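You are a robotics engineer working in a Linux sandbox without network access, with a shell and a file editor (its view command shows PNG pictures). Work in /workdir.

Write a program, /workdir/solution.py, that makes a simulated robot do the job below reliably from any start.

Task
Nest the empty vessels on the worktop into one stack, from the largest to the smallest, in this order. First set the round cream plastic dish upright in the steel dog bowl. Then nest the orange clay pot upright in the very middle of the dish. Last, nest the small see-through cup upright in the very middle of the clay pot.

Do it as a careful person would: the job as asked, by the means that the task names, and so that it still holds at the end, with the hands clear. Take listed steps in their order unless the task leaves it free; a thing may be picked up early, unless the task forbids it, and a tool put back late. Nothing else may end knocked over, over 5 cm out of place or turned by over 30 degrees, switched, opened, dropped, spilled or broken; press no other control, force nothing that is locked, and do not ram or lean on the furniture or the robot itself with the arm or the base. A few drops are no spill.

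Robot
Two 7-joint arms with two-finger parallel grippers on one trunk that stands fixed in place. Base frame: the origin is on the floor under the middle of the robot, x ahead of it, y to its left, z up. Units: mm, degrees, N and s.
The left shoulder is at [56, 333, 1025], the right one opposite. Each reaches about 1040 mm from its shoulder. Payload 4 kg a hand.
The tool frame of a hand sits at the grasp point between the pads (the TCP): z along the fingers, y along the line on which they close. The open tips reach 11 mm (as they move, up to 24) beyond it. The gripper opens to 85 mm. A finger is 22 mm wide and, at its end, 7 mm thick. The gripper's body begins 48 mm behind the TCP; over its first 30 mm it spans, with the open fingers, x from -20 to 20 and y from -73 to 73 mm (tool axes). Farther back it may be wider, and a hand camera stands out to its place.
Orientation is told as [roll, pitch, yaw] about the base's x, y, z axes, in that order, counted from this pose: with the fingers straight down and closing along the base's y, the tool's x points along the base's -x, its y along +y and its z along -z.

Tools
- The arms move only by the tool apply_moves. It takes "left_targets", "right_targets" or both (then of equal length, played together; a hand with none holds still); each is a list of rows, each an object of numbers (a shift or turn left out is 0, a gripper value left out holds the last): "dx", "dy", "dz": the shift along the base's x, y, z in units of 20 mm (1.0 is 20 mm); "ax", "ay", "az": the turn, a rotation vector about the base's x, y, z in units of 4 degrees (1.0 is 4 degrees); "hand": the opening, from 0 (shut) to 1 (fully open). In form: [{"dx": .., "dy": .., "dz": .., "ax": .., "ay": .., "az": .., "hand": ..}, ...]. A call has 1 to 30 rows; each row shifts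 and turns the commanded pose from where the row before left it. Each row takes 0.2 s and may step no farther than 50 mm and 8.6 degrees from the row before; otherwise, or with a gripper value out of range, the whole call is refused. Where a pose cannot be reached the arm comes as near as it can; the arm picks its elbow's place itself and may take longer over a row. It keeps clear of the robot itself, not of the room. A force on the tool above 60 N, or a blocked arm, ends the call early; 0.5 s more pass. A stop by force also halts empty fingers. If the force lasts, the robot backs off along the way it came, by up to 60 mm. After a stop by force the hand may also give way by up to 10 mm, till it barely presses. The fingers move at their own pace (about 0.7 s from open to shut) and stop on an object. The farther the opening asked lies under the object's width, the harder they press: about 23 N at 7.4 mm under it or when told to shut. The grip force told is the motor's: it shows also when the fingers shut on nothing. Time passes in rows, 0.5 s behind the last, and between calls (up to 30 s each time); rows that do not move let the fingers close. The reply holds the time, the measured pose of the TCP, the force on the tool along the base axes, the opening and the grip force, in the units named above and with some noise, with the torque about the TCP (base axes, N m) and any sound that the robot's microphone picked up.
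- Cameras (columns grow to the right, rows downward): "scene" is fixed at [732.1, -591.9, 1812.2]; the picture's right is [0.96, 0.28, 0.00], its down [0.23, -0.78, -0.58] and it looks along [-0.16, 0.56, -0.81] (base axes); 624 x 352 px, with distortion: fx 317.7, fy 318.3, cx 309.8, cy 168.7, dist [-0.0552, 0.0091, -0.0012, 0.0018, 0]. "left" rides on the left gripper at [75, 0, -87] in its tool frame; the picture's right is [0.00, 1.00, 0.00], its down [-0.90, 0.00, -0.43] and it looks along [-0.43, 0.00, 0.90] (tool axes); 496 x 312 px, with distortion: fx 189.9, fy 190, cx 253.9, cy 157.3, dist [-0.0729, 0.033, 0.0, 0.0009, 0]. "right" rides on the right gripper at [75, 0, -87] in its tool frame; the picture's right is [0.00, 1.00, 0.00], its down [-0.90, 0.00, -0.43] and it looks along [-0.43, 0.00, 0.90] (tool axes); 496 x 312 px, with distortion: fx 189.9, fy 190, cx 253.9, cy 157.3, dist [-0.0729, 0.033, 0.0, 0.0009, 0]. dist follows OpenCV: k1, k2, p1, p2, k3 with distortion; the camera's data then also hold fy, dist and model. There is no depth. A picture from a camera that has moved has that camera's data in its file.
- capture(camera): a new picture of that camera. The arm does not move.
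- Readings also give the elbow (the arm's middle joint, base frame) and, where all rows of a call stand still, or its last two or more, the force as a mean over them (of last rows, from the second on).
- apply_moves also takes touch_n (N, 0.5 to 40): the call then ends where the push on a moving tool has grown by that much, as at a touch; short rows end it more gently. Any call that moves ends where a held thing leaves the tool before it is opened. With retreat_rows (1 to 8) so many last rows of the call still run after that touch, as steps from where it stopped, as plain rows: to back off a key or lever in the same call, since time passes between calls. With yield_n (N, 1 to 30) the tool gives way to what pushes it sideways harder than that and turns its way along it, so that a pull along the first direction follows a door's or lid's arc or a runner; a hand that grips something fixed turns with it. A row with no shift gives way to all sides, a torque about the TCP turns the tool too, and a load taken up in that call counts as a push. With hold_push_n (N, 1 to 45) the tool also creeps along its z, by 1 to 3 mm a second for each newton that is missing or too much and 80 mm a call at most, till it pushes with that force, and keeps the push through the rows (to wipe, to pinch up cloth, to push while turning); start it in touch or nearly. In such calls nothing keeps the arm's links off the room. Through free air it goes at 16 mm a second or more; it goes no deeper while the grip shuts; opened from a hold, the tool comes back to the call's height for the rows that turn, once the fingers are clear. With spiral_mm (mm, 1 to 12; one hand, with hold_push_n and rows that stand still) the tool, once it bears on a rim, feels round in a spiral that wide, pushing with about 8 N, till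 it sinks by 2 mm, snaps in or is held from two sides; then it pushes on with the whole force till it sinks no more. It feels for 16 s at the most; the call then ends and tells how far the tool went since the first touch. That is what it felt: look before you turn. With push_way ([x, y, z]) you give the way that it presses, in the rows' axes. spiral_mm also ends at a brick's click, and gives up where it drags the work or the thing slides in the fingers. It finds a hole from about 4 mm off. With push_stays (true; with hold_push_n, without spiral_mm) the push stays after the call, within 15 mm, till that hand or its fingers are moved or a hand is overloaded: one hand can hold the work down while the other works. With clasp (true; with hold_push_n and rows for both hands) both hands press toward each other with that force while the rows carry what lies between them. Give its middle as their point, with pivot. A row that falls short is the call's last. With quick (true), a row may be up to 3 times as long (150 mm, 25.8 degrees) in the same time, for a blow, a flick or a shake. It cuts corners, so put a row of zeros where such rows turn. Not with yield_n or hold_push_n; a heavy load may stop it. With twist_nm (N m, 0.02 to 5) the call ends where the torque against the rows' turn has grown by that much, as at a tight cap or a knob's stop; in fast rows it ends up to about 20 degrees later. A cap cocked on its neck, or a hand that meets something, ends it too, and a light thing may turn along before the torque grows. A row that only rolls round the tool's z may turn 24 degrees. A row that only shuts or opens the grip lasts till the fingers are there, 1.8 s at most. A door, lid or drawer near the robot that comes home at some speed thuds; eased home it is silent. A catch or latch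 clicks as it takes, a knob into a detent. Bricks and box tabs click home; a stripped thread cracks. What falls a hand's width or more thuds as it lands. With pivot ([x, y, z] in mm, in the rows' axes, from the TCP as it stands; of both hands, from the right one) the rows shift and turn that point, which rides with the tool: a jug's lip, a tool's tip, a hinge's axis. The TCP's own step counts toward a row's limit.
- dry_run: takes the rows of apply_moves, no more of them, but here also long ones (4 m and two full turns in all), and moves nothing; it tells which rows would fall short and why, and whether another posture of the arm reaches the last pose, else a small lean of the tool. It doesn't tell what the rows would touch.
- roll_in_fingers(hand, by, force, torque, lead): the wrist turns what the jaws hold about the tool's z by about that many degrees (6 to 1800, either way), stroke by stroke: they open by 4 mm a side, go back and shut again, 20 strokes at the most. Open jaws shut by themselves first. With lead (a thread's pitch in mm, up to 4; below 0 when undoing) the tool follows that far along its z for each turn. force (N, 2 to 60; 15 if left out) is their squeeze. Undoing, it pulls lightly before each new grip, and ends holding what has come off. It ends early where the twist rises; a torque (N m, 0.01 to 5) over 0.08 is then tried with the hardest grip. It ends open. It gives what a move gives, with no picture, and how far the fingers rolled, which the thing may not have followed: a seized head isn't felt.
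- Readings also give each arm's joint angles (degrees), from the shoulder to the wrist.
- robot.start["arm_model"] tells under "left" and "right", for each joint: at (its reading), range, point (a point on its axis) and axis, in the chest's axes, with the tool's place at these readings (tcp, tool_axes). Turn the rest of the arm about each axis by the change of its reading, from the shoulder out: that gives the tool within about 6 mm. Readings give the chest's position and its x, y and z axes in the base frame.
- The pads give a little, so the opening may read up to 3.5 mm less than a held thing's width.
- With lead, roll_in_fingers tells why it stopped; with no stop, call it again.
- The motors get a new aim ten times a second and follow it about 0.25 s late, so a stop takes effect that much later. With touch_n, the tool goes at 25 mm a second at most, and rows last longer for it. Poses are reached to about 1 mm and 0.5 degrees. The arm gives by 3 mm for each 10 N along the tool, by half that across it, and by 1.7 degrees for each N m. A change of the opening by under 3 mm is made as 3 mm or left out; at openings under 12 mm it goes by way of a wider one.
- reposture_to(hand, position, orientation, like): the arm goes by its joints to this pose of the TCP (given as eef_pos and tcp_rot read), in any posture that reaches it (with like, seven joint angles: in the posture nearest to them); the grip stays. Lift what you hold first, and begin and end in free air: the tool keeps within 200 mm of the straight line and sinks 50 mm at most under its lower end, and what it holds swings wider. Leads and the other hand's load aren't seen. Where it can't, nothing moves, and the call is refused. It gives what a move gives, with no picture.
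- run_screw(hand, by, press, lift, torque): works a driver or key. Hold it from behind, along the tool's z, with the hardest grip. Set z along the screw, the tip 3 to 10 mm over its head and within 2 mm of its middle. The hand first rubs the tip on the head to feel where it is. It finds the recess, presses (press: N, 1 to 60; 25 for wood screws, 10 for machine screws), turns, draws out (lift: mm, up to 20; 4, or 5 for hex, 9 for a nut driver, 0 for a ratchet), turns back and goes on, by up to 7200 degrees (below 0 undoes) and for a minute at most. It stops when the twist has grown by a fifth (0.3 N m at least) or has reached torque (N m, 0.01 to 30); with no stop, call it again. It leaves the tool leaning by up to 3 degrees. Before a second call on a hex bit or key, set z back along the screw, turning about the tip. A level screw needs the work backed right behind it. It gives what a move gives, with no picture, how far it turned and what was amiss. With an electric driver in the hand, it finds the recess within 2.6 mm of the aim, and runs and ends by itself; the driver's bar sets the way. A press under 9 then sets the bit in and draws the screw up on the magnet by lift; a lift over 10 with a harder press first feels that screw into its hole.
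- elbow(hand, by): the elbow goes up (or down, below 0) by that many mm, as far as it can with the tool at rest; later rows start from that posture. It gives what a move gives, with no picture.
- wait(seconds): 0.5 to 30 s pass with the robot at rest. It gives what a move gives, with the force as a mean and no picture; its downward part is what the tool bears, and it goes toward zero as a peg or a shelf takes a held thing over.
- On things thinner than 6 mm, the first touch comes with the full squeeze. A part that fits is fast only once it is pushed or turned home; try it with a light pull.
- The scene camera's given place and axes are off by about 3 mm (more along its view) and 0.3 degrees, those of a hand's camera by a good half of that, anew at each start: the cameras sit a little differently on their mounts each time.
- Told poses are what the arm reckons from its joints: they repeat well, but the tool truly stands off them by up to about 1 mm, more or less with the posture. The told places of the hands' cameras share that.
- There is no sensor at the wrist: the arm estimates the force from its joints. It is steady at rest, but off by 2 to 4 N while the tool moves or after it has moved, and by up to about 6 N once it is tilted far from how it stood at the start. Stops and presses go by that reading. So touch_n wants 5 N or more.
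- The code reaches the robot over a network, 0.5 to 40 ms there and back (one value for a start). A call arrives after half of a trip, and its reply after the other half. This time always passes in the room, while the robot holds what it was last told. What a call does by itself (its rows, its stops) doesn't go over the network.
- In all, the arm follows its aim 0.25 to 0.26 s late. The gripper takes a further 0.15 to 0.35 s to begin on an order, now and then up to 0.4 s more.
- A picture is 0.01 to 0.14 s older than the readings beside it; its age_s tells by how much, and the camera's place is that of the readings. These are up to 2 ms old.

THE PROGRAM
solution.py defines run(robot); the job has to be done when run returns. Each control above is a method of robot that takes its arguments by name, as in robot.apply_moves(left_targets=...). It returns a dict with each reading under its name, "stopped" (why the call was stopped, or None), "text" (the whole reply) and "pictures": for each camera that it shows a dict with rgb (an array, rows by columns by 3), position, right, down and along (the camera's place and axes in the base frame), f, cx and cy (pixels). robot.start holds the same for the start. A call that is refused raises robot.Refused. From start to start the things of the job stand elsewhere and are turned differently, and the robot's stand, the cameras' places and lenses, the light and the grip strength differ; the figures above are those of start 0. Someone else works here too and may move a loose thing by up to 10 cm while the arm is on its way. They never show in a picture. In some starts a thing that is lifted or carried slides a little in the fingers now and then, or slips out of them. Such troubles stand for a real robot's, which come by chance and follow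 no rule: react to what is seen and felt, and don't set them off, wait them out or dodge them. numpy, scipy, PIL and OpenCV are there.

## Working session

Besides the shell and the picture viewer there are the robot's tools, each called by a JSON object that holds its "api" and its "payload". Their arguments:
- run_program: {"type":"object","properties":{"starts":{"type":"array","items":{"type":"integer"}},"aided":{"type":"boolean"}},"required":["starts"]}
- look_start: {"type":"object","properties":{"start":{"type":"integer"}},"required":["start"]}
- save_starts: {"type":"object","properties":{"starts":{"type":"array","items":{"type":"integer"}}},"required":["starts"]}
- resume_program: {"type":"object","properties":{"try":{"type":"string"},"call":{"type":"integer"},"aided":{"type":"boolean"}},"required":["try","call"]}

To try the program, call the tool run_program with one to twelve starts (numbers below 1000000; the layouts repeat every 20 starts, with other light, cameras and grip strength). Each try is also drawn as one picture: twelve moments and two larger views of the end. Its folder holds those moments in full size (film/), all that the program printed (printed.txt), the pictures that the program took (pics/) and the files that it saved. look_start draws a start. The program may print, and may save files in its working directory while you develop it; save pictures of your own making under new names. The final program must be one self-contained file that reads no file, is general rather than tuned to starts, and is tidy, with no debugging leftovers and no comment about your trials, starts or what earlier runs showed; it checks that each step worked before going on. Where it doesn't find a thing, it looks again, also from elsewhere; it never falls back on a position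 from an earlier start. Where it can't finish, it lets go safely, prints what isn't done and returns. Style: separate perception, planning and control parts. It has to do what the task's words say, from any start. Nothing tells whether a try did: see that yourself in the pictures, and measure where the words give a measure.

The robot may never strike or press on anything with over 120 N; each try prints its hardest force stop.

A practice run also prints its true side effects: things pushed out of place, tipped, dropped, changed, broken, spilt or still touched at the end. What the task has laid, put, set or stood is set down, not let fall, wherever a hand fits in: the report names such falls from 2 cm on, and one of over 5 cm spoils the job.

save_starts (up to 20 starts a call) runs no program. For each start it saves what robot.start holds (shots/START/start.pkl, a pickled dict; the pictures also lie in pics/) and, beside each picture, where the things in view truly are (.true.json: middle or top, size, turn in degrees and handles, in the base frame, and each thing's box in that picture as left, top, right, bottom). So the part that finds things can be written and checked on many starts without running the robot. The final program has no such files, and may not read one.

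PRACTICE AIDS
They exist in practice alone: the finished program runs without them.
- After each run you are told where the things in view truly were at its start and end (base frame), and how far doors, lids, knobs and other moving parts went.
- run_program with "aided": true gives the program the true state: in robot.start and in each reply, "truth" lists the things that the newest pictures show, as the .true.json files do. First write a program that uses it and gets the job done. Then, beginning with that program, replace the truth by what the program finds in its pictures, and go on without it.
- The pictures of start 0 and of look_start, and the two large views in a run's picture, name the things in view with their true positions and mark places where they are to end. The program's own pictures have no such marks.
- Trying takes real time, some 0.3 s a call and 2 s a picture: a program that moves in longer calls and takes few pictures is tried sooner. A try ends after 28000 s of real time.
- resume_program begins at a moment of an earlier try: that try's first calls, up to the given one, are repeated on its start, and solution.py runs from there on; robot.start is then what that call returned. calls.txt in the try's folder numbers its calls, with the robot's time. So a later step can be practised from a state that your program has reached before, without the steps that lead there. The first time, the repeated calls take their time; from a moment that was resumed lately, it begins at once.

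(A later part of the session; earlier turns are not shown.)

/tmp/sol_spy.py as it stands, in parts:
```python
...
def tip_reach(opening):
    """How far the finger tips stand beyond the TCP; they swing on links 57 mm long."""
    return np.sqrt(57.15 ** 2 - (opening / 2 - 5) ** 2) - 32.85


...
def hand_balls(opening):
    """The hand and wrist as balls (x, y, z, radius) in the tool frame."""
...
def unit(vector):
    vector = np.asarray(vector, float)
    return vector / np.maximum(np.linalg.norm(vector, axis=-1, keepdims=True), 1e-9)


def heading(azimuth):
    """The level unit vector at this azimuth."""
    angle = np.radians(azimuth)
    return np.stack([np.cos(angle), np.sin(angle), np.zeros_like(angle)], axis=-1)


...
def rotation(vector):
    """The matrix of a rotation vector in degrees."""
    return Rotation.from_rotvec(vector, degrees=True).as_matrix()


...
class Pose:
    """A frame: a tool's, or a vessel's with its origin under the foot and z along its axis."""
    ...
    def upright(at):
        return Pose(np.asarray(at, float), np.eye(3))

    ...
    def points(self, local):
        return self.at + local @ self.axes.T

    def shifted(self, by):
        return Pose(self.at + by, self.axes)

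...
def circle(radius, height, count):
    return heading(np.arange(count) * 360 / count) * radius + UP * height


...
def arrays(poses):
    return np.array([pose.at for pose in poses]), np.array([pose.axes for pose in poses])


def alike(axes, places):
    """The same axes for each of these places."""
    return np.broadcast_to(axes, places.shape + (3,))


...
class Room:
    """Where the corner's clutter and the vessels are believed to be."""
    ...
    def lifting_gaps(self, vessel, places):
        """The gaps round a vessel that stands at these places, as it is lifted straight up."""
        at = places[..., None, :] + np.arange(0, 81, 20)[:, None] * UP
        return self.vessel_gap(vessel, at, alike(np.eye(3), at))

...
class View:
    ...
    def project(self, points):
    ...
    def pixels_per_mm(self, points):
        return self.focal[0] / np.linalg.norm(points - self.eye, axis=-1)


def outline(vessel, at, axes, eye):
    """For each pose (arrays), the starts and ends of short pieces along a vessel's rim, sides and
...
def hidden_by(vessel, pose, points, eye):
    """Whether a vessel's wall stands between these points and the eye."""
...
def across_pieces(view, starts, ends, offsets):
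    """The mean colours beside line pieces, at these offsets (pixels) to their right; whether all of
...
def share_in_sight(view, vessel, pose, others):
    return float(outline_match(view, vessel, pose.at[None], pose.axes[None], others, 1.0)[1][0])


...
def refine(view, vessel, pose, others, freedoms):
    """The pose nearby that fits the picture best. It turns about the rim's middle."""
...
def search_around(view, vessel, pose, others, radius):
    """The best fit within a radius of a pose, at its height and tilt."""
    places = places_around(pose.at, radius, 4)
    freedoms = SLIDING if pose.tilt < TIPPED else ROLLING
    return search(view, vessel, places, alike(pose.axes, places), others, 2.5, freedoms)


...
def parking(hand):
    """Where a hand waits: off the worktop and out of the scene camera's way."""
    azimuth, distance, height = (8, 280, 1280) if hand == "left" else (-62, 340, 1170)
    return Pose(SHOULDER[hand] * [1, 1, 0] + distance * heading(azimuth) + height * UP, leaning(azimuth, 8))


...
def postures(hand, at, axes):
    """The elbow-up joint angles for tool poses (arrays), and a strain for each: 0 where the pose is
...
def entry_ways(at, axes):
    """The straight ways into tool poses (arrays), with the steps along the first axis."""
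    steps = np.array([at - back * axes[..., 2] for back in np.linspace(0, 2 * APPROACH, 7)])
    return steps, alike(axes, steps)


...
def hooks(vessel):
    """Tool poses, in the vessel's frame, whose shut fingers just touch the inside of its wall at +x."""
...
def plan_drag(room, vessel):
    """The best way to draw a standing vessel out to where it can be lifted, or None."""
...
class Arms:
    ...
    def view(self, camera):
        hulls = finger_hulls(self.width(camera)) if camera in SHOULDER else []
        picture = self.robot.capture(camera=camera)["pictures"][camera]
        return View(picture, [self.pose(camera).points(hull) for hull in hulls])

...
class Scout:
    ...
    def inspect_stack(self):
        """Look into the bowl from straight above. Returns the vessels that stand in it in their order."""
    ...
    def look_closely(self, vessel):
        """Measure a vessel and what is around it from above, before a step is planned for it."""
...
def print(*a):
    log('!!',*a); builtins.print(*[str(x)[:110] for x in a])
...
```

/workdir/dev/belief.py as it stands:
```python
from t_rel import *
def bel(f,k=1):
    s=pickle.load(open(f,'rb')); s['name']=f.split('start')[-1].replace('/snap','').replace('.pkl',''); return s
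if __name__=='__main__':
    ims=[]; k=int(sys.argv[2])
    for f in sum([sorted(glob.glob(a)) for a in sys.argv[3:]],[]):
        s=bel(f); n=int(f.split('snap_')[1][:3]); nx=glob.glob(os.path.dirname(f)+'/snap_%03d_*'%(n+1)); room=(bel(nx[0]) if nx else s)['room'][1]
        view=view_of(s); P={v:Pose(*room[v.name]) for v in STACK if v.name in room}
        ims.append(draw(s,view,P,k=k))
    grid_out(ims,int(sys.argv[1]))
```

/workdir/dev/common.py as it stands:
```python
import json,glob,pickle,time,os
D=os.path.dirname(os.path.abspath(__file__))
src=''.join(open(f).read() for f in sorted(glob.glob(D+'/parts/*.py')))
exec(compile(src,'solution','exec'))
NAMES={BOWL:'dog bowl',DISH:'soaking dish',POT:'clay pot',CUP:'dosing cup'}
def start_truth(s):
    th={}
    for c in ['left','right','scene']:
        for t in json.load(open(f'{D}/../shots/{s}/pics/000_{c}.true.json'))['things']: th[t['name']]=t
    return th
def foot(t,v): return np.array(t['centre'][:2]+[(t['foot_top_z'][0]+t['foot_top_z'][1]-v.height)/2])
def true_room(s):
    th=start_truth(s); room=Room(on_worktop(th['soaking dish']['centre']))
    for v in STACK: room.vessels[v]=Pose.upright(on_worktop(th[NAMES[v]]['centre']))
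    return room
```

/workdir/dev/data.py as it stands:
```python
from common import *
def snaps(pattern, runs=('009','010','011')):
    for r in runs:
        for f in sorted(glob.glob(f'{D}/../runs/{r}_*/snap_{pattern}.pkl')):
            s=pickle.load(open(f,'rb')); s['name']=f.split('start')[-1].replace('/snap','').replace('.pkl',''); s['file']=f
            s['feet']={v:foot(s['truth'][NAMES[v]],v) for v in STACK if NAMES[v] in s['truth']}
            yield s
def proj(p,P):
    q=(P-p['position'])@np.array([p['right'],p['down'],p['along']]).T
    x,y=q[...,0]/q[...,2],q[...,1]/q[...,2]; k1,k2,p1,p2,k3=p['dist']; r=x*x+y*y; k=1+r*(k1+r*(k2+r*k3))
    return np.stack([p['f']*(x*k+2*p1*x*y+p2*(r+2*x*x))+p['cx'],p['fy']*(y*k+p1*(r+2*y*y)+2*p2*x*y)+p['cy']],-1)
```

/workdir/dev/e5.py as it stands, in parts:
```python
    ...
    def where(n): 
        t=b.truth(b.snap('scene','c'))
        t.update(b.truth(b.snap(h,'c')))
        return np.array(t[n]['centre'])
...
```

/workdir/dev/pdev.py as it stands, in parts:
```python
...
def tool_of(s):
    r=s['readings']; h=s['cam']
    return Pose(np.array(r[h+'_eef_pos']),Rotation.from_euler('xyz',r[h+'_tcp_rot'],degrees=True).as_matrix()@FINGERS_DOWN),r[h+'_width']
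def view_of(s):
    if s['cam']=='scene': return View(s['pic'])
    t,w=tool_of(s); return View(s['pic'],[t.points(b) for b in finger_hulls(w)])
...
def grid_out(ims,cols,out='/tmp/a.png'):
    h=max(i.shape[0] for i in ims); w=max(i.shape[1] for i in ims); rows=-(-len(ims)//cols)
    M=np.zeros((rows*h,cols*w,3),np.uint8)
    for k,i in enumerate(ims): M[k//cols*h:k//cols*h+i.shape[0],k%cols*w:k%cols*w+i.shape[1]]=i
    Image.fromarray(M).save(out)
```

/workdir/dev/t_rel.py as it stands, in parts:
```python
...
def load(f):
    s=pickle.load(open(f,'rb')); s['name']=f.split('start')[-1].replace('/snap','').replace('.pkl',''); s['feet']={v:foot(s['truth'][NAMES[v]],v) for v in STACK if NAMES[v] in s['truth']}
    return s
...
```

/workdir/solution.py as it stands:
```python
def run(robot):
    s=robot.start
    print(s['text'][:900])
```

```bash
cd /workdir/dev && cat > t_post.py <<'E'
from pdev import *
import collections
for h in ('left','right'):
    p=parking(h); print(h,postures(h,p.at,p.axes)[0].round())
for f in sorted(glob.glob('../runs/01[23]_*/snap_000*.pkl')):
    s=pickle.load(open(f,'rb')); r=s['readings']; print(f[8:19],np.round(r['left_joint angles']),np.round(r['left_elbow']),np.round(r['right_joint angles']))
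E=[]
for f in sorted(glob.glob('../runs/01[23]_*/snap_*.pkl')):
    s=pickle.load(open(f,'rb')); r=s['readings']
    for h in ('left','right'):
        t=Pose(np.array(r[h+'_eef_pos']),Rotation.from_euler('xyz',r[h+'_tcp_rot'],degrees=True).as_matrix()@FINGERS_DOWN)
        j=postures(h,t.at,t.axes)[0]; d=np.abs(j-r[h+'_joint angles']).max()
        if h=='left': E.append((s['room'][0][1]+275-r['left_elbow'][1],f[8:32],d))
E.sort(); print(E[:6]); print(np.percentile([e[2] for e in E],[10,50,90,100]))
E
python3 t_post.py; grep -l "leant" ../runs/*/log.txt ../runs/*/printed.txt
```

```text
left [ -8.  -6.   0.  69.  -0. 109.   0.]
right [-62.  -2.  -0.  87.  -0.  88.  -0.]
012_start40 [ -6.  -6.   2.  69.   0. 109.  -0.] [  18.  331. 1443.] [-60.  -2.   2.  86.   0.  88.   0.]
012_start41 [ -3.  -6.   4.  69.   1. 109.  -0.] [  16.  333. 1443.] [-56.  -2.   6.  86.   0.  88.   0.]
013_start42 [ -3.  -6.   4.  69.   1. 109.  -0.] [  15.  333. 1443.] [-57.  -2.   5.  86.   0.  88.   0.]
013_start43 [ -7.  -6.   1.  69.   0. 109.   0.] [  16.  330. 1443.] [-60.  -2.   2.  87.   0.  88.   0.]
013_start44 [ -4.  -6.   3.  69.   0. 109.  -0.] [  17.  332. 1443.] [-59.  -2.   3.  86.   0.  88.   0.]
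013_start45 [ -7.  -6.   1.  69.   0. 109.   0.] [  17.  330. 1443.] [-61.  -2.   1.  87.   0.  88.   0.]
013_start46 [ -5.  -6.   2.  69.   0. 109.  -0.] [  16.  331. 1443.] [-57.  -2.   5.  87.   0.  88.  -0.]
013_start47 [-13.  -6.  -4.  68.  -0. 109.   1.] [  18.  326. 1444.] [-53.  -2.   9.  87.   0.  88.   0.]
013_start48 [ -9.  -6.  -1.  69.  -0. 109.   0.] [  16.  328. 1443.] [-59.  -2.   3.  87.   0.  88.   0.]
013_start49 [-11.  -6.  -3.  69.  -0. 109.   1.] [  17.  327. 1443.] [-53.  -2.   9.  87.   0.  88.  -0.]
013_start50 [ -6.  -6.   2.  69.   0. 109.  -0.] [  17.  331. 1443.] [-56.  -2.   6.  87.   0.  88.   0.]
013_start51 [ -5.  -6.   3.  69.   0. 109.  -0.] [  17.  332. 1443.] [-59.  -2.   3.  86.   0.  88.   0.]
[(np.float64(153.0), '013_start47/snap_083_lef', np.float64(1.9)), (np.float64(153.8), '013_start47/snap_108_lef', np.float64(1.7)), (np.float64(154.89999999999998), '013_start47/snap_068_lef', np.float64(2.5)), (np.float64(154.89999999999998), '013_start47/snap_103_lef', np.float64(2.0)), (np.float64(154.89999999999998), '013_start47/snap_148_lef', np.float64(2.4)), (np.float64(155.0), '013_start47/snap_133_lef', np.float64(2.7))]
[0.3        1.3        3.21487606 5.01914024]
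../runs/014_start42/printed.txt
```

{"api": "save_starts", "payload": {"starts": [42]}}

```text
shots/42: start.pkl, pics/000_scene.true.json, pics/000_right.true.json, pics/000_left.true.json
```

```bash
cd /workdir && cp /tmp/sol_spy.py solution.py; python3 - <<'E'
import pickle,glob,json
d=pickle.load(open(f'/workdir/shots/42/start.pkl','rb'))
print(d['text'][:700])
E
```

```text
time: 0.0
left_eef_pos: [382.6, 256.1, 1182.0]
left_tcp_rot: [0.1, 0.0, 0.2]
left_force: [0.0, 0.0, 0.0]
left_wrist_torque: [0.0, 0.0, 0.0]
left_width: 85.2
left_grip_force: 0.0
left_joint angles: [125.3, -26.8, 74.0, 80.4, 26.8, 105.8, 134.5]
left_elbow: [175.1, 474.0, 1402.9]
right_eef_pos: [360.9, -105.4, 1182.3]
right_tcp_rot: [0.0, 0.0, -0.1]
right_force: [0.0, 0.0, 0.0]
right_wrist_torque: [0.0, 0.0, 0.0]
right_width: 85.2
right_grip_force: 0.0
right_joint angles: [35.3, 8.9, -1.5, 71.7, 0.3, 99.3, 143.2]
right_elbow: [115.9, -297.2, 1440.0]
chest position: [-0.0, 0.2, 1024.9]
chest axes: [[1.0, -0.0002, 0.0], [0.0002, 1.0, 0.0], [0.0, 0.0, 1.0]]
```

```bash
cd /workdir && for s in 43 46; do echo "--- $s"; grep -vE "repo|appl" runs/013_start$s/log.txt | sed -e 's/ tilt 0//' | cut -c1-110 | awk '/!!/{n++} n<1 || /!!/ && n<2' | grep -vE "find_nested|survey|inspect" | head -50; done
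```

```text
--- 43
      * soaking dish [795, 275, 934] [910.0, 959.0]
      * dog bowl [511, -113, 937] [910.0, 965.0]
      * clay pot [467, 216, 950] [910.0, 991.0]
      * dosing cup [773, 19, 939] [910.0, 968.0]
       find_on_worktop dog bowl 0.52 [ 519.3 -116.   910. ] 
       track dog bowl 0.72 [ 512.8 -110.2  910. ] d 8.7
       find_on_worktop clay pot 0.72 [468.5 221.5 910. ] 
       find_on_worktop cup 0.57 [774.   25.4 910. ] 
       find_on_worktop dish 0.61 [796.4 280.7 910. ] 
  snap 2 left look_closely
       track dish 0.52 [797.1 280.  910. ] d 1.0
       track cup 0.47 [774.7  22.6 910. ] d 2.9
== DRAG dish left [ -70. -121.    0.] corner [799. 274. 910.]
  snap 3 left reach_in
       track dish 0.55 [795.6 270.5 910. ] d 9.6
  snap 4 left reach_in
       track dish 0.51 [795.6 271.5 910. ] d 8.6
  snap 5 left reach_in
       track dish 0.24 [795.1 271.9 910. ] d 8.3
!! Looking again: the dish is not at the fingers.
--- 46
      * soaking dish [745, 275, 934] [910.0, 959.0]
      * dog bowl [533, -252, 937] [910.0, 965.0]
      * clay pot [629, 75, 950] [910.0, 991.0]
      * dosing cup [707, -136, 939] [910.0, 968.0]
       find_on_worktop dog bowl 0.70 [ 535.6 -254.3  910. ] 
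       track dog bowl 0.65 [ 535.3 -249.5  910. ] d 4.8
       find_on_worktop clay pot 0.70 [635.7  80.  910. ] 
       find_on_worktop cup 0.53 [ 713.6 -131.7  910. ] 
       find_on_worktop dish 0.60 [753.3 283.8 910. ] 
  snap 2 left look_closely
       track dish 0.40 [745.3 276.4 910. ] d 10.9
       track clay pot 0.74 [629.5  76.7 910. ] d 7.0
== MOVE clay pot left lean 0 turn 0.0 [630.  77. 910.] -> [590.  21. 910.] None
  snap 3 left reach_in
       track clay pot 0.65 [630.8  74.2 910. ] d 2.8
  snap 4 left reach_in
       track clay pot 0.63 [630.7  74.5 910. ] d 0.3
  snap 5 left reach_in
       track clay pot 0.58 [630.5  74.4 910. ] d 0.2
      * clay pot [628, 73, 950] [910.0, 991.0]
  snap 6 left grip
       track_held clay pot 0.60 [629.5  73.1 910. ] d 1.6
      * clay pot [628, 73, 973] [932.0, 1014.0]
  snap 7 left carry
       track_held clay pot 0.60 [629.1  72.6 932.7] d 0.1
      * clay pot [589, 21, 974] [934.0, 1015.0]
      * clay pot [589, 21, 950] [910.0, 991.0]
       find_on_worktop dog bowl 0.70 [ 535.5 -254.2  910. ] 
       track dog bowl 0.66 [ 535.3 -249.2  910. ] d 0.3
       find_on_worktop clay pot 0.72 [595.1  26.5 910. ] 
       find_on_worktop cup 0.53 [ 713.7 -131.5  910. ] 
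       find_on_worktop dish 0.62 [753.7 284.2 910. ] 
  snap 10 left look_closely
       track dish 0.40 [746.  279.3 910. ] d 8.6
       track clay pot 0.76 [589.7  23.  910.2] d 2.1
!! Looking again: no way to get at the dish is found.
```

```bash
cd /workdir/dev && python3 belief.py 3 1 '../runs/013_start43/snap_00[2345]*' '../runs/013_start46/snap_002*' '../runs/013_start46/snap_010*'
```

```text
(no output)
```

View /tmp/a.png

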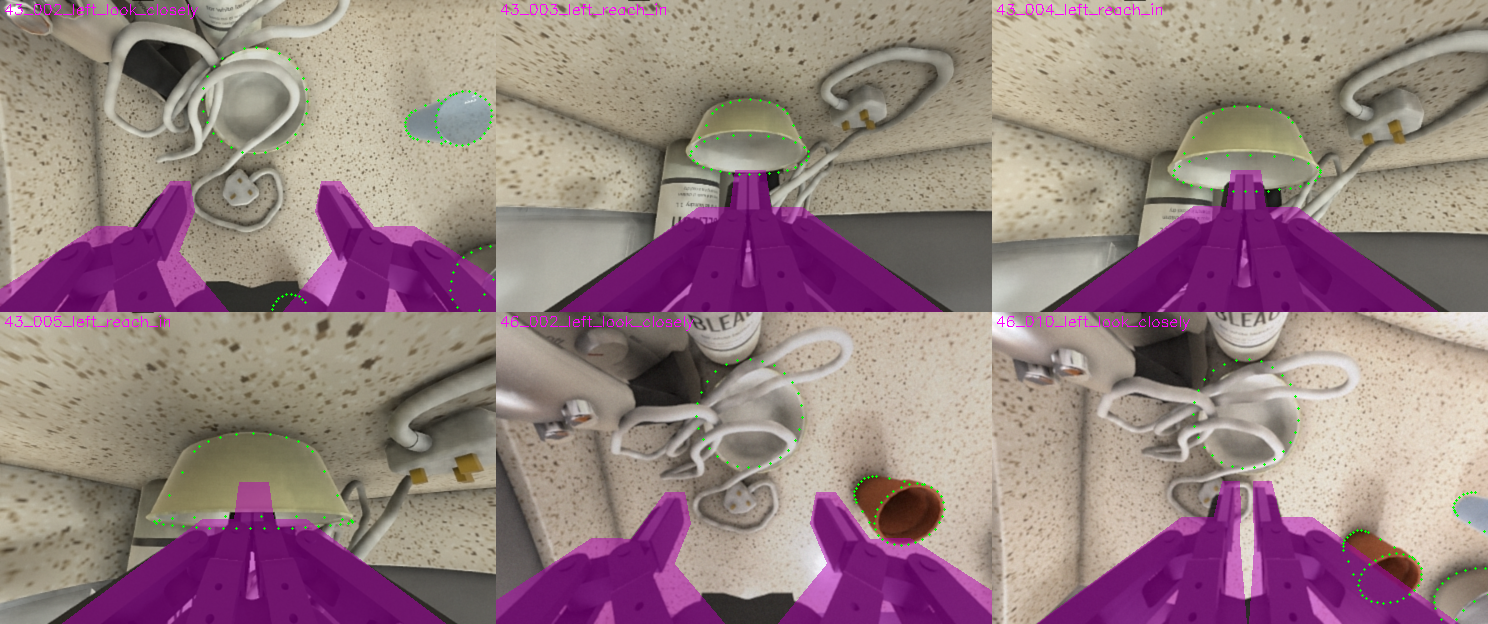

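```bash
cd /workdir/dev && cat > t_drag.py <<'E'
from pdev import *
import sys
s=pickle.load(open(sys.argv[1],'rb')); c,V=s['room']; room=Room(c); room.vessels={v:Pose(*V[v.name]) for v in STACK}
print(c,room.vessels[DISH].at)
def best_gap(room):
    pose=room.vessels[DISH]; offsets,axes=arrays(hooks(DISH)); out=[]
    for az in range(200,300,6):
        places=pose.at+np.arange(0,171,10.)[:,None]*heading(az); g=room.lifting_gaps(DISH,places)
        ok=np.minimum.accumulate(g[:,0])>=min(g[0,0],LEAST_GAP)-2
        spin,o=rotation(az*UP),heading(az); e=pose.at+offsets@spin.T-9*o; sp=spin@axes
        stops=np.vstack([entry_ways(e,sp)[0],[e+a*o for a in np.linspace(0,140,6)]])
        hg=room.gap(stops,alike(sp,stops),hand_balls(0),DISH).min(axis=0)
        st=np.min([postures(h,stops,alike(sp,stops))[1].max(axis=0) for h in SHOULDER],axis=0)
        hg2=np.where(np.isfinite(st),hg,-99); k=hg2.argmax()
        print(az,'g0 %.0f'%g[0,0],'pass',ok.sum(),'lift %.0f'%np.where(ok,g.min(axis=1),-99).max(),'hand %.0f / reach %.0f'%(hg.max(),hg2.max()),'strain %.1f lean %.0f'%(st[k],180-Pose(e[k],sp[k]).tilt), 'camz %.2f'%sp[k][2,0])
best_gap(room)
print(plan_drag(room,DISH) is not None)
E
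python3 t_drag.py ../runs/013_start46/snap_011*; grep -h "== DRAG" ../runs/01[23]*/log.txt | sort | uniq | head -20; python3 - <<'E'
import sys; sys.path.insert(0,'/workdir/dev')
from common import *
for s in range(20):
    r=true_room(s); print(s,*[r.vessels[v].at[:2].astype(int) for v in STACK],end=' | ' if s%2==0 else '\n')
E
```

```text
[747. 273. 910.] [753.3 283.8 910. ]
200 g0 4 pass 4 lift -4 hand -1 / reach -3 strain 0.0 lean 45 camz -0.71
206 g0 4 pass 5 lift -4 hand -2 / reach -2 strain 0.7 lean 45 camz 0.61
212 g0 4 pass 6 lift -5 hand 1 / reach 1 strain 0.7 lean 45 camz 0.61
218 g0 4 pass 7 lift -3 hand -2 / reach -2 strain 0.4 lean 45 camz 0.61
224 g0 4 pass 8 lift -4 hand -1 / reach -4 strain 0.6 lean 45 camz 0.61
230 g0 4 pass 9 lift -3 hand -3 / reach -3 strain 0.4 lean 45 camz -0.35
236 g0 4 pass 18 lift 35 hand 0 / reach -5 strain 0.5 lean 45 camz 0.61
242 g0 4 pass 18 lift 40 hand 0 / reach -4 strain 0.0 lean 45 camz -0.35
248 g0 4 pass 18 lift 44 hand 5 / reach 5 strain 0.5 lean 45 camz 0.61
254 g0 4 pass 18 lift 45 hand 1 / reach -0 strain 0.0 lean 45 camz -0.61
260 g0 4 pass 18 lift 46 hand 2 / reach 2 strain 0.4 lean 45 camz 0.61
266 g0 4 pass 18 lift 40 hand 4 / reach 4 strain 1.0 lean 45 camz 0.61
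272 g0 4 pass 18 lift 33 hand 0 / reach -1 strain 0.0 lean 45 camz -0.61
278 g0 4 pass 18 lift 28 hand 1 / reach 1 strain 0.6 lean 45 camz 0.61
284 g0 4 pass 18 lift 24 hand 3 / reach 3 strain 0.9 lean 45 camz 0.61
290 g0 4 pass 18 lift 22 hand 0 / reach 0 strain 0.3 lean 45 camz 0.61
296 g0 4 pass 18 lift 20 hand 3 / reach 3 strain 0.5 lean 45 camz 0.61
False
== DRAG dish left [ -0. -30.   0.] corner [699. 272. 910.]
== DRAG dish left [ -65. -113.    0.] corner [795. 271. 910.]
== DRAG dish left [ -70. -121.    0.] corner [799. 274. 910.]
== DRAG dish left [ -76. -105.    0.] corner [789. 279. 910.]
== DRAG dish left [ -76. -105.    0.] corner [848. 323. 910.]
== DRAG dish right [  69. -155.    0.] corner [797. 223. 910.]
== DRAG dish right [ -14. -129.    0.] corner [697. 223. 910.]
== DRAG dish right [ -14. -129.    0.] corner [747. 223. 910.]
== DRAG dish right [ -15. -139.    0.] corner [695. 273. 910.]
== DRAG dish right [ -27. -127.    0.] corner [748. 225. 910.]
== DRAG dish right [ -27. -127.    0.] corner [798. 222. 910.]
== DRAG dish right [ 100. -138.    0.] corner [699. 272. 910.]
0 [ 654 -279] [795 275] [501 206] [619  22] | 1 [ 415 -250] [695 225] [353  55] [ 661 -206]
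2 [ 497 -232] [795 275] [506 159] [700  54] | 3 [ 511 -113] [795 275] [467 216] [773  19]
4 [ 506 -251] [695 275] [558 134] [680  55] | 5 [ 646 -315] [795 225] [616  19] [670 -94]
6 [ 533 -252] [745 275] [629  75] [ 707 -136] | 7 [ 646 -231] [795 225] [694  68] [773 -45]
8 [ 483 -213] [745 225] [589  47] [722  23] | 9 [ 469 -176] [745 225] [524  44] [ 716 -225]
10 [ 645 -237] [695 275] [573 -46] [565 105] | 11 [ 547 -111] [845 325] [546  92] [758 113]
12 [ 423 -302] [695 225] [567   0] [667  33] | 13 [ 559 -307] [795 225] [464 168] [686  14]
14 [ 423 -175] [745 225] [400  25] [577  65] | 15 [ 536 -227] [695 225] [500  84] [677  15]
16 [ 575 -218] [745 225] [398  24] [638 102] | 17 [ 673 -217] [745 225] [459 196] [521  51]
18 [ 401 -258] [695 275] [439  17] [591  61] | 19 [ 630 -279] [695 275] [348  88] [663  57]
```

```bash
cd /workdir && grep -vE "repo|appl" runs/013_start47/log.txt | sed -e 's/ tilt 0//' | cut -c1-110 | awk '/== MOVE dish/{p=1} p' | awk '/nowhere/{n++} n<1' | grep -vE "survey|find_on|track cup|track clay|reach_in|snap.*(grip|carry)" | head -70
```

```text
== MOVE dish right lean 41 turn 0.0 [844.  78. 910.] -> [ 646. -225.  914.] dog bowl
       track dish 0.57 [845.2  79.2 910. ] d 1.6
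       track dish 0.47 [843.3  76.7 910. ] d 3.1
       track dish 0.46 [843.2  75.5 910. ] d 1.2
      * soaking dish [842, 76, 936] tilt 2 [908.0, 964.0]
       track_held dish 0.48 [843.4  77.8 910. ] d 2.3
      * soaking dish [842, 76, 960] tilt 2 [933.0, 988.0]
       track_held dish 0.54 [842.6  77.7 934.5] d 0.4
      * soaking dish [647, -227, 1006] tilt 3 [976.0, 1036.0]
  snap 14 right line_up
       track_held dish 0.46 [ 649.6 -226.5  981. ] d 1.8
  snap 15 right put_back
       track_held dish 0.46 [ 649.6 -226.5  981. ] d 0.0
      * soaking dish [647, -227, 1021] tilt 3 [991.0, 1050.0]
       track_held dish 0.48 [ 649.1 -226.4  995.8] d 0.4
      * soaking dish [843, 80, 960] tilt 3 [930.0, 989.0]
      * soaking dish [843, 79, 937] tilt 4 [907.0, 967.0]
      * soaking dish [844, 78, 934] [910.0, 959.0]
!! Looking again: the dog bowl does not show under the dish.
  snap 18 right inspect_stack
       track dog bowl 0.45 [ 645.4 -225.8  910. ] d 1.1
       find_nested dish 0.19 [ 643.1 -218.1  914. ] d 360.1
  snap 19 left look_closely
       track dish 0.61 [845.8  78.4 911.3] d 1.7
== MOVE dish right lean 41 turn 0.0 [846.  78. 911.] -> [ 645. -226.  914.] dog bowl
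       track dish 0.54 [847.1  78.8 911.3] d 1.4
       track dish 0.46 [844.1  76.4 911.3] d 3.8
       track dish 0.40 [843.7  75.4 911.3] d 1.1
      * soaking dish [842, 75, 936] tilt 2 [908.0, 964.0]
       track_held dish 0.45 [842.9  74.9 911.3] d 1.9
      * soaking dish [842, 75, 961] tilt 2 [933.0, 989.0]
       track_held dish 0.50 [843.7  75.2 935.9] d 1.1
      * soaking dish [646, -225, 1004] tilt 4 [974.0, 1034.0]
  snap 25 right line_up
       track_held dish 0.40 [ 646.8 -224.3  980.3] d 1.7
  snap 26 right put_back
       track_held dish 0.40 [ 646.8 -224.3  980.3] d 0.0
      * soaking dish [646, -225, 1018] tilt 4 [989.0, 1048.0]
       track_held dish 0.40 [ 648.8 -226.3  995.2] d 3.2
      * soaking dish [844, 79, 959] tilt 4 [929.0, 990.0]
      * soaking dish [844, 78, 938] tilt 5 [906.0, 969.0]
      * soaking dish [844, 79, 934] [910.0, 959.0]
!! Looking again: the dog bowl does not show under the dish.
  snap 29 right inspect_stack
       track dog bowl 0.46 [ 644.6 -226.3  910. ] d 0.9
       find_nested dish 0.19 [ 642.3 -218.3  914. ] d 359.3
  snap 30 left look_closely
       track dish 0.57 [845.1  81.5 912.4] d 5.8
== MOVE dish right lean 41 turn -15.0 [845.  81. 912.] -> [ 850. -150.  910.] None
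       track dish 0.49 [843.1  76.5 912.4] d 5.4
       track dish 0.41 [842.3  78.4 912.4] d 2.1
       track dish 0.37 [842.7  73.1 912.4] d 3.4
      * soaking dish [844, 76, 935] tilt 1 [909.0, 962.0]
       track_held dish 0.48 [844.   73.1 912.4] d 3.5
      * soaking dish [844, 76, 960] tilt 2 [933.0, 987.0]
       track_held dish 0.54 [844.1  73.3 936.8] d 0.2
      * soaking dish [851, -146, 954] tilt 1 [927.0, 980.0]
      * soaking dish [851, -146, 936] tilt 2 [908.0, 963.0]
      * soaking dish [851, -146, 934] [910.0, 959.0]
  snap 37 right inspect_stack
       track dog bowl 0.46 [ 645.2 -226.1  910. ] d 0.6
       find_nested dish 0.20 [ 643.1 -218.1  914. ] d 218.0
  snap 38 right look_closely
       track dish 0.43 [ 850.1 -144.6  915.9] d 5.1
== MOVE dish right lean 20 turn 0.0 [ 850. -145.  916.] -> [ 645. -226.  914.] dog bowl
       track dish 0.39 [ 846.6 -145.6  915.9] d 3.6
       track dish 0.37 [ 848.6 -146.8  915.9] d 2.7
       track dish 0.35 [ 839.2 -144.1  915.9] d 10.9
      * soaking dish [851, -148, 935] tilt 1 [909.0, 961.0]
       track_held dish 0.34 [ 841.2 -145.9  915.9] d 9.0
```

```bash
cd /workdir/dev && ls ../runs/013_start47/snap_* | sed -n '40,70p' | xargs -n1 basename | tr '\n' ' '; python3 belief.py 3 1 '../runs/013_start47/snap_018*' '../runs/013_start47/snap_014*' '../runs/013_start47/snap_041*' '../runs/013_start47/snap_06[02]*' '../runs/013_start42/snap_014*'
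```

```text
snap_039_right_reach_in.pkl snap_040_right_reach_in.pkl snap_041_right_reach_in.pkl snap_042_right_grip.pkl snap_043_right_carry.pkl snap_044_right_line_up.pkl snap_045_right_lower_into.pkl snap_046_scene_survey.pkl snap_047_right_inspect_stack.pkl snap_048_left_look_closely.pkl snap_049_right_reach_in.pkl snap_050_right_reach_in.pkl snap_051_right_reach_in.pkl snap_052_right_grip.pkl snap_053_right_carry.pkl snap_054_right_line_up.pkl snap_055_right_lower_into.pkl snap_056_scene_survey.pkl snap_057_right_inspect_stack.pkl snap_058_right_find.pkl snap_059_right_find.pkl snap_060_left_find.pkl snap_061_scene_survey.pkl snap_062_right_inspect_stack.pkl snap_063_left_find.pkl snap_064_right_find.pkl snap_065_left_find.pkl snap_066_scene_survey.pkl snap_067_right_inspect_stack.pkl snap_068_left_find.pkl snap_069_right_find.pkl 
```

View /tmp/a.png

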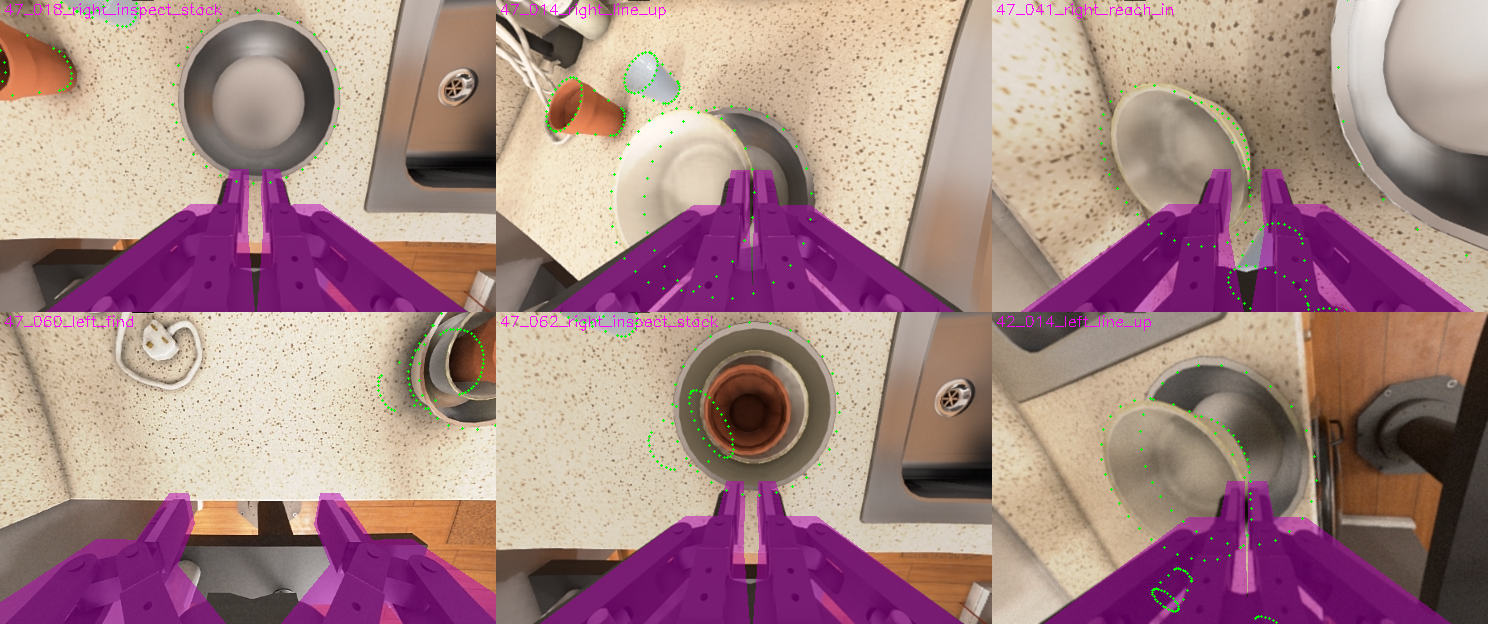

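```bash
cd /workdir/dev && cat > t_col.py <<'E'
from t_rel import *
def true_pose(s,v):
    t=s['truth'].get(NAMES[v])
    if t is None or t['tilt']>4: return None
    return Pose.upright(foot(t,v))
def job(f):
    s=load(f); view=view_of(s); out=[]
    P={v:true_pose(s,v) for v in STACK}; P={v:p for v,p in P.items() if p is not None}
    for v,p in P.items():
        oth={u:q for u,q in P.items() if u is not v}
        if share_in_sight(view,v,p,oth)<0.35: continue
        fit=search_around(view,v,p,oth,8 if s['cam']!='scene' else 12); p=fit.pose
        st,en,sh=outline(v,p.at[None],p.axes[None],view.eye); near=np.maximum(0.3*view.pixels_per_mm(st),0.9)
        col,seen,L=across_pieces(view,st,en,np.array([-near-1.6,-near,near,near+1.6]))
        for o,q in oth.items(): seen&=~hidden_by(o,q,(st+en)/2,view.eye)
        n=sh.shape[1]; rim=seen[0,:28]; side=(seen[0,28:n]&sh[0,28:])
        out.append((s['name'],s['cam']=='scene',v.name,fit.likeness,col[:2,0,:28][:,rim].reshape(-1,3),col[:2,0,28:n][:,side].reshape(-1,3),col[2,0,n:][seen[0,n:]] if v.lip else np.zeros((0,3))))
    return out
if __name__=='__main__':
    F=[f for f in sorted(glob.glob('../runs/01[0-3]_*/snap_*.pkl')) if int(f.split('snap_')[1][:3])<62]
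    R=sum(Pool(2).map(job,F),[]); pickle.dump(R,open('/tmp/col.pkl','wb'))
    np.set_printoptions(precision=2,suppress=True,linewidth=200)
    for v in STACK:
        print(v.name,v.colours)
        for sc in (0,1):
            r=[x for x in R if x[2]==v.name and x[1]==sc]; print(' scene' if sc else ' hand',len(r),'score',np.percentile([x[3] for x in r],[1,5,25,50,75]))
            for k,nm in ((4,'rim'),(5,'side'),(6,'inner')):
                c=np.vstack([x[k] for x in r])
                if len(c): print('    ',nm,*np.percentile(c,[2,10,50,90,98],axis=0).T)
E
time python3 t_col.py 2>&1 | grep -v -i warn
```

```text
dog bowl ((-1.4, -0.1), (-0.09, 0.04), (-0.13, 0.14))
 hand 590 score [0.35 0.44 0.54 0.65 0.72]
     rim [-0.63 -0.35 -0.11  0.07  0.22] [-0.06 -0.04 -0.02  0.02  0.07] [-0.03  0.01  0.06  0.09  0.1 ]
     side [-1.11 -0.81 -0.45 -0.08  0.08] [-0.05 -0.03  0.01  0.06  0.1 ] [-0.06 -0.03 -0.01  0.07  0.09]
     inner [-0.84 -0.45 -0.17  0.04  0.19] [-0.06 -0.04 -0.02  0.    0.05] [-0.02  0.03  0.07  0.09  0.1 ]
 scene 284 score [0.38 0.51 0.55 0.64 0.71]
     rim [-1.08 -0.71 -0.42 -0.06  0.05] [-0.06 -0.05 -0.03 -0.01  0.06] [-0.05  0.02  0.07  0.1   0.11]
     side [-0.97 -0.77 -0.53 -0.33 -0.1 ] [-0.05 -0.04 -0.01  0.04  0.08] [-0.13 -0.04  0.03  0.08  0.1 ]
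     inner [-1.08 -0.69 -0.39 -0.08  0.01] [-0.05 -0.05 -0.03 -0.01  0.04] [-0.06  0.03  0.07  0.1   0.1 ]
dish ((-0.6, 0.4), (-0.08, 0.01), (-0.12, 0.07))
 hand 1001 score [0.3  0.41 0.51 0.57 0.65]
     rim [-0.61 -0.41 -0.03  0.17  0.26] [-0.07 -0.04 -0.02  0.01  0.05] [-0.12 -0.1  -0.03  0.03  0.07]
     side [-0.76 -0.5  -0.13  0.11  0.2 ] [-0.05 -0.04 -0.01  0.01  0.03] [-0.11 -0.09 -0.05  0.05  0.08]
     inner [-0.6  -0.41 -0.03  0.15  0.24] [-0.06 -0.04 -0.02  0.01  0.04] [-0.11 -0.08 -0.04  0.02  0.05]
 scene 284 score [0.27 0.45 0.56 0.61 0.68]
     rim [-0.96 -0.56 -0.07  0.16  0.25] [-0.06 -0.05 -0.03  0.02  0.2 ] [-0.1  -0.03  0.01  0.05  0.08]
     side [-0.83 -0.58 -0.28 -0.02  0.08] [-0.05 -0.05 -0.02  0.01  0.02] [-0.13 -0.1  -0.01  0.05  0.08]
     inner [-0.84 -0.6  -0.2   0.01  0.1 ] [-0.05 -0.04 -0.03 -0.    0.04] [-0.09 -0.06 -0.02  0.02  0.07]
clay pot ((-1.8, -0.1), (0.28, 0.65), (-0.38, -0.12))
 hand 660 score [0.45 0.51 0.61 0.68 0.74]
     rim [-1.04 -0.8  -0.56 -0.34 -0.14] [0.14 0.27 0.4  0.45 0.5 ] [-0.29 -0.26 -0.2  -0.12 -0.05]
     side [-1.74 -1.25 -0.8  -0.44 -0.31] [0.24 0.34 0.42 0.46 0.48] [-0.31 -0.28 -0.23 -0.15 -0.09]
     inner [-1.22 -0.88 -0.6  -0.39 -0.27] [0.27 0.37 0.41 0.46 0.52] [-0.28 -0.25 -0.21 -0.17 -0.12]
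 scene 282 score [0.08 0.37 0.65 0.7  0.73]
     rim [-1.56 -1.3  -0.74 -0.41 -0.03] [-0.03  0.26  0.41  0.58  0.64] [-0.4  -0.34 -0.2  -0.1   0.08]
     side [-1.54 -1.2  -0.76 -0.38 -0.1 ] [-0.03  0.3   0.38  0.45  0.48] [-0.29 -0.27 -0.2  -0.13  0.08]
     inner [-1.06 -0.75 -0.49 -0.21 -0.03] [-0.03  0.14  0.29  0.41  0.46] [-0.26 -0.22 -0.13 -0.04  0.08]
cup ((-0.6, 0.3), (-0.17, -0.06), (0.1, 0.22))
 hand 750 score [0.28 0.35 0.43 0.49 0.58]
     rim [-0.41 -0.18 -0.04  0.07  0.14] [-0.14 -0.13 -0.1  -0.06 -0.  ] [0.06 0.09 0.13 0.16 0.18]
     side [-0.43 -0.19 -0.04  0.06  0.12] [-0.14 -0.11 -0.07 -0.03  0.05] [0.02 0.06 0.11 0.15 0.18]
 scene 280 score [0.03 0.31 0.53 0.55 0.57]
     rim [-0.65 -0.16 -0.05  0.07  0.13] [-0.14 -0.14 -0.11 -0.07 -0.01] [0.06 0.1  0.14 0.17 0.18]
     side [-0.36 -0.23 -0.1   0.01  0.06] [-0.14 -0.13 -0.09 -0.05  0.01] [0.06 0.09 0.13 0.17 0.18]
real	2m12.074s
user	4m6.520s
sys	0m7.409s
```

```bash
cd /workdir/dev && cat > t_prof.py <<'E'
from t_rel import *
from t_col import true_pose
ims=[]
for f,v in [(a.split(':')[0],STACK[int(a.split(':')[1])]) for a in sys.argv[1:]]:
    s=load(glob.glob('../runs/'+f.replace('/','/snap_')+'*')[0]); view=view_of(s); p=true_pose(s,v)
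    oth={u:true_pose(s,u) for u in STACK if u is not v and true_pose(s,u)}
    fit=search_around(view,v,p,oth,8); print(f,v.name,'%.2f'%fit.likeness,(fit.pose.at-p.at).round(1),'px/mm %.2f'%view.pixels_per_mm(p.at+v.height*UP))
    a=np.arange(0,360,1.0); r=np.arange(v.radius-24,v.radius+12,0.25)
    pts=fit.pose.at+v.height*UP+heading(a)[None]*r[:,None,None]; uv=view.project(pts).astype(np.float32)
    im=cv2.remap(s['pic']['rgb'],uv,None,cv2.INTER_CUBIC); im=cv2.resize(im,(720,len(r)))
    for q in (v.radius,v.radius-v.lip): im[int((q-r[0])*4),::8]=(0,255,0)
    ims.append(im)
grid_out(ims,2)
E
python3 t_prof.py 013_start47/018:0 013_start42/001:0 013_start47/062:1 013_start44/0[3-9]?_right_insp:1 013_start47/047:1 013_start45/0[3-9]?_right_insp:1 013_start47/062:0 013_start51/001:0
```

```text
013_start47/018 dog bowl 0.45 [-0.7  5.3  0. ] px/mm 0.82
013_start42/001 dog bowl 0.79 [-0.8  0.7  0. ] px/mm 0.83
013_start47/062 dish 0.36 [-0.8  3.   0. ] px/mm 0.82
013_start44/0[3-9]?_right_insp dish 0.61 [-1.3 -0.3  0. ] px/mm 0.81
013_start47/047 dish 0.67 [1.5 1.9 0. ] px/mm 0.81
013_start45/0[3-9]?_right_insp dish 0.62 [-1.5  0.3  0. ] px/mm 0.81
013_start47/062 dog bowl 0.45 [4.  2.2 0. ] px/mm 0.82
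013_start51/001 dog bowl 0.77 [ 0.7 -1.5  0. ] px/mm 0.83
```

View /tmp/a.png

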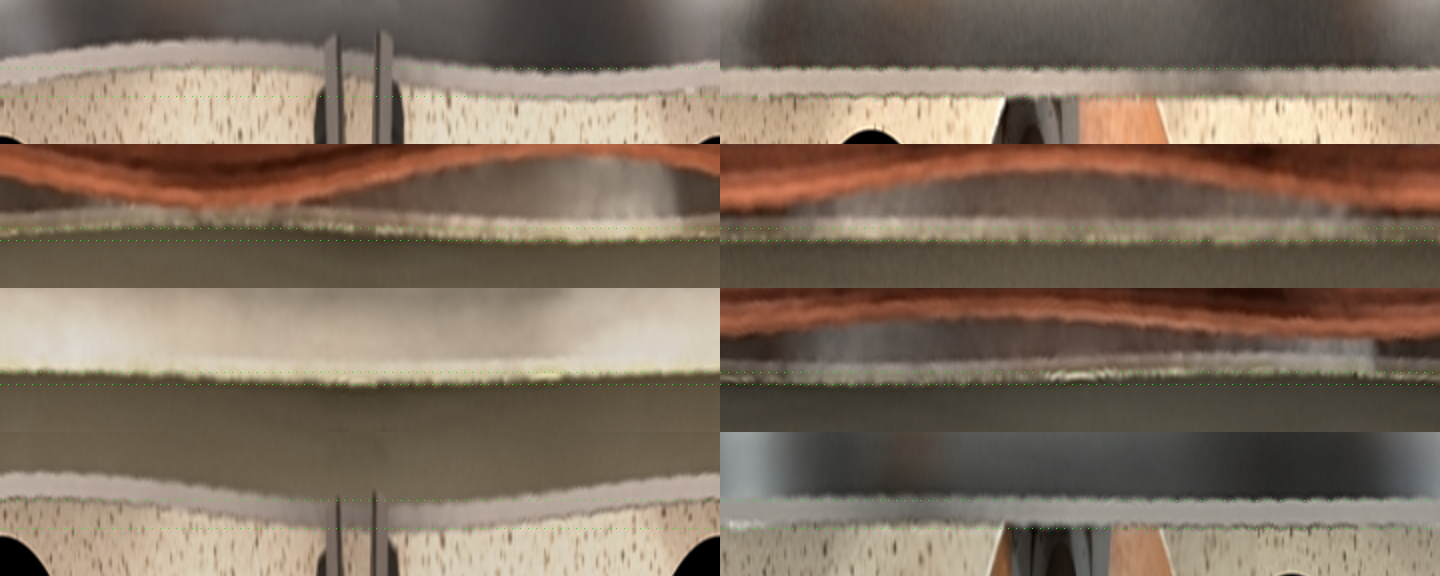

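```bash
cd /workdir/dev && cat > t_scale.py <<'E'
from t_rel import *
from t_col import true_pose
def job(d):
    out=[d[-10:]]; sizes=set()
    for f in sorted(glob.glob(d+'/snap_*inspect_stack.pkl'))[:1]+sorted(glob.glob(d+'/snap_*look_closely.pkl'))[1:3]:
        s=load(f); view=view_of(s); P={u:true_pose(s,u) for u in STACK if true_pose(s,u)}
        sizes={n[-4:]:t.get('size') for n,t in s['truth'].items() if n in NAMES.values()}
        for v,p in P.items():
            oth={u:q for u,q in P.items() if u is not v}
            if share_in_sight(view,v,p,oth)<0.7 or unit(view.eye-p.at)[2]<0.8: continue
            fits=[search_around(view,v,p.shifted(dz*UP),oth,8) for dz in range(-12,13,3)]; k=np.argmax([x.likeness for x in fits])
            fit=refine(view,v,fits[k].pose,oth,np.eye(6)[:3])
            out.append('%s:%s %s %.2f>%.2f'%(s['cam'][0],v.name[-4:],(fit.pose.at-p.at).round(0).astype(int),fits[4].likeness,fit.likeness))
    return ' | '.join(out),sizes
if __name__=='__main__':
    R=Pool(2).map(job,sorted(glob.glob('../runs/01[23]_*')))
    for r,s in R: print(r)
    print(R[0][1],R[7][1],sep='\n')
E
time python3 t_scale.py 2>&1 | grep -v -i warn
```

```text
12_start40 | r:bowl [ 1  1 -4] 0.49>0.77 | l:dish [ 3  1 -4] 0.50>0.52 | l:cup [-1 -3 -6] 0.43>0.47 | l: pot [ 1 -1 -9] 0.63>0.75 | l:cup [ 3 -6 -9] 0.45>0.48
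12_start41 | l:bowl [-1  0 -2] 0.68>0.74 | l:dish [ 2  1 -6] 0.46>0.48 | l: pot [ 2  1 -6] 0.70>0.72
13_start42 | r:bowl [-1  1  1] 0.79>0.80 | l:dish [ 0  4 -9] 0.49>0.51 | l:cup [-1  2 -6] 0.39>0.44 | l: pot [  0   1 -12] 0.58>0.74
13_start43 | l:bowl [ 2  3 -1] 0.72>0.74 | l:dish [2 5 0] 0.52>0.52 | l:dish [ 2  6 -2] 0.49>0.50
13_start44 | r:bowl [-2  0 -1] 0.73>0.76 | l:dish [ 5  0 -3] 0.55>0.56 | l: pot [ 8  1 15] 0.59>0.66 | l:cup [2 0 2] 0.47>0.48 | l:dish [ 0 -1  2] 0.54>0.56 | l:cup [ 2 -1  0] 0.56>0.56
13_start45 | r:bowl [-2  2 -5] 0.42>0.77 | l:dish [ 1 -1  0] 0.55>0.55 | l:cup [ 1 -2 -2] 0.51>0.51 | l: pot [ 2  0 -3] 0.75>0.78 | l:cup [1 0 0] 0.54>0.54
13_start46 | r:bowl [3 2 2] 0.65>0.76 | l:dish [ 2  2 -7] 0.40>0.42 | l:dish [ 1  3 -6] 0.41>0.42
13_start47 | r:bowl [ 0  1 -7] 0.50>0.78 | l:dish [2 0 0] 0.60>0.60 | l:cup [1 1 1] 0.43>0.43 | l:dish [2 0 0] 0.60>0.61 | l: pot [6 0 6] 0.67>0.74 | l:cup [2 0 0] 0.43>0.43
13_start48 | r:bowl [2 2 0] 0.79>0.79 | l:dish [ 1  2 -4] 0.40>0.41 | l:dish [ 0 -1 -2] 0.52>0.54
13_start49 | l:bowl [ 3 -2 -2] 0.67>0.71 | l:dish [ 3  4 -1] 0.49>0.48 | l:bowl [ 2  4 -2] 0.63>0.67 | l:dish [1 5 1] 0.68>0.68 | l: pot [ 2  2 -6] 0.70>0.75
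13_start50 | r:bowl [ 2 -2 -2] 0.71>0.80 | r: pot [ 3 -3  0] 0.72>0.72 | l:dish [ -1   2 -10] 0.46>0.50 | l: pot [-3 -1 -4] 0.77>0.85 | l:cup [-3  0 -5] 0.41>0.43 | l:dish [-3  3  1] 0.68>0.68 | l: pot [-2  0 -7] 0.67>0.75 | l:cup [-1  0 -2] 0.41>0.42
13_start51 | l:bowl [ 1 -2  0] 0.77>0.78 | l: pot [ 0 -1 -1] 0.72>0.72 | l:dish [ 3  2 -1] 0.58>0.56 | l:cup [ 2 -1  0] 0.54>0.54 | l:bowl [3 1 0] 0.69>0.69 | l:dish [3 0 1] 0.72>0.72 | l: pot [ 3  0 -3] 0.76>0.77
{'dish': [132.0, 126.0, 49.0], 'bowl': [200.0, 190.0, 55.0], ' pot': [90.0, 90.0, 81.0], ' cup': [66.0, 66.0, 58.0]}
{'dish': [132.0, 126.0, 49.0], 'bowl': [200.0, 190.0, 55.0], ' pot': [90.0, 90.0, 81.0], ' cup': [66.0, 66.0, 58.0]}
real	0m14.530s
user	0m25.048s
sys	0m0.167s
```

```bash
cd /workdir/dev && cat > t_fing.py <<'E'
from t_rel import *
ims=[]
for f in ['013_start47/001','013_start42/001','013_start47/018','013_start44/002']:
    s=load(glob.glob('../runs/'+f.replace('/','/snap_')+'*')[0]); view=view_of(s); t,w=tool_of(s); k=4; x0,x1,y0,y1=150,360,150,240
    im=cv2.resize(s['pic']['rgb'][y0:y1,x0:x1],None,fx=k,fy=k,interpolation=cv2.INTER_CUBIC); im=(255*(im/255.)**0.6).astype(np.uint8)
    tip=tip_reach(w)
    for p in product((-11,11),(-w/2-7,-w/2,w/2,w/2+7),(tip,tip-19)):
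        uv=(view.project(t.points(np.array(p,float)))-[x0,y0]+0.5)*k-0.5; cv2.circle(im,uv.round().astype(int).tolist(),2,(0,255,0) if p[0]>0 else (255,0,0),-1)
    cv2.putText(im,f+' w%.0f'%w,(3,14),0,0.5,(255,0,255),1); ims.append(im)
grid_out(ims,2)
E
python3 t_fing.py
```

```text
(no output)
```

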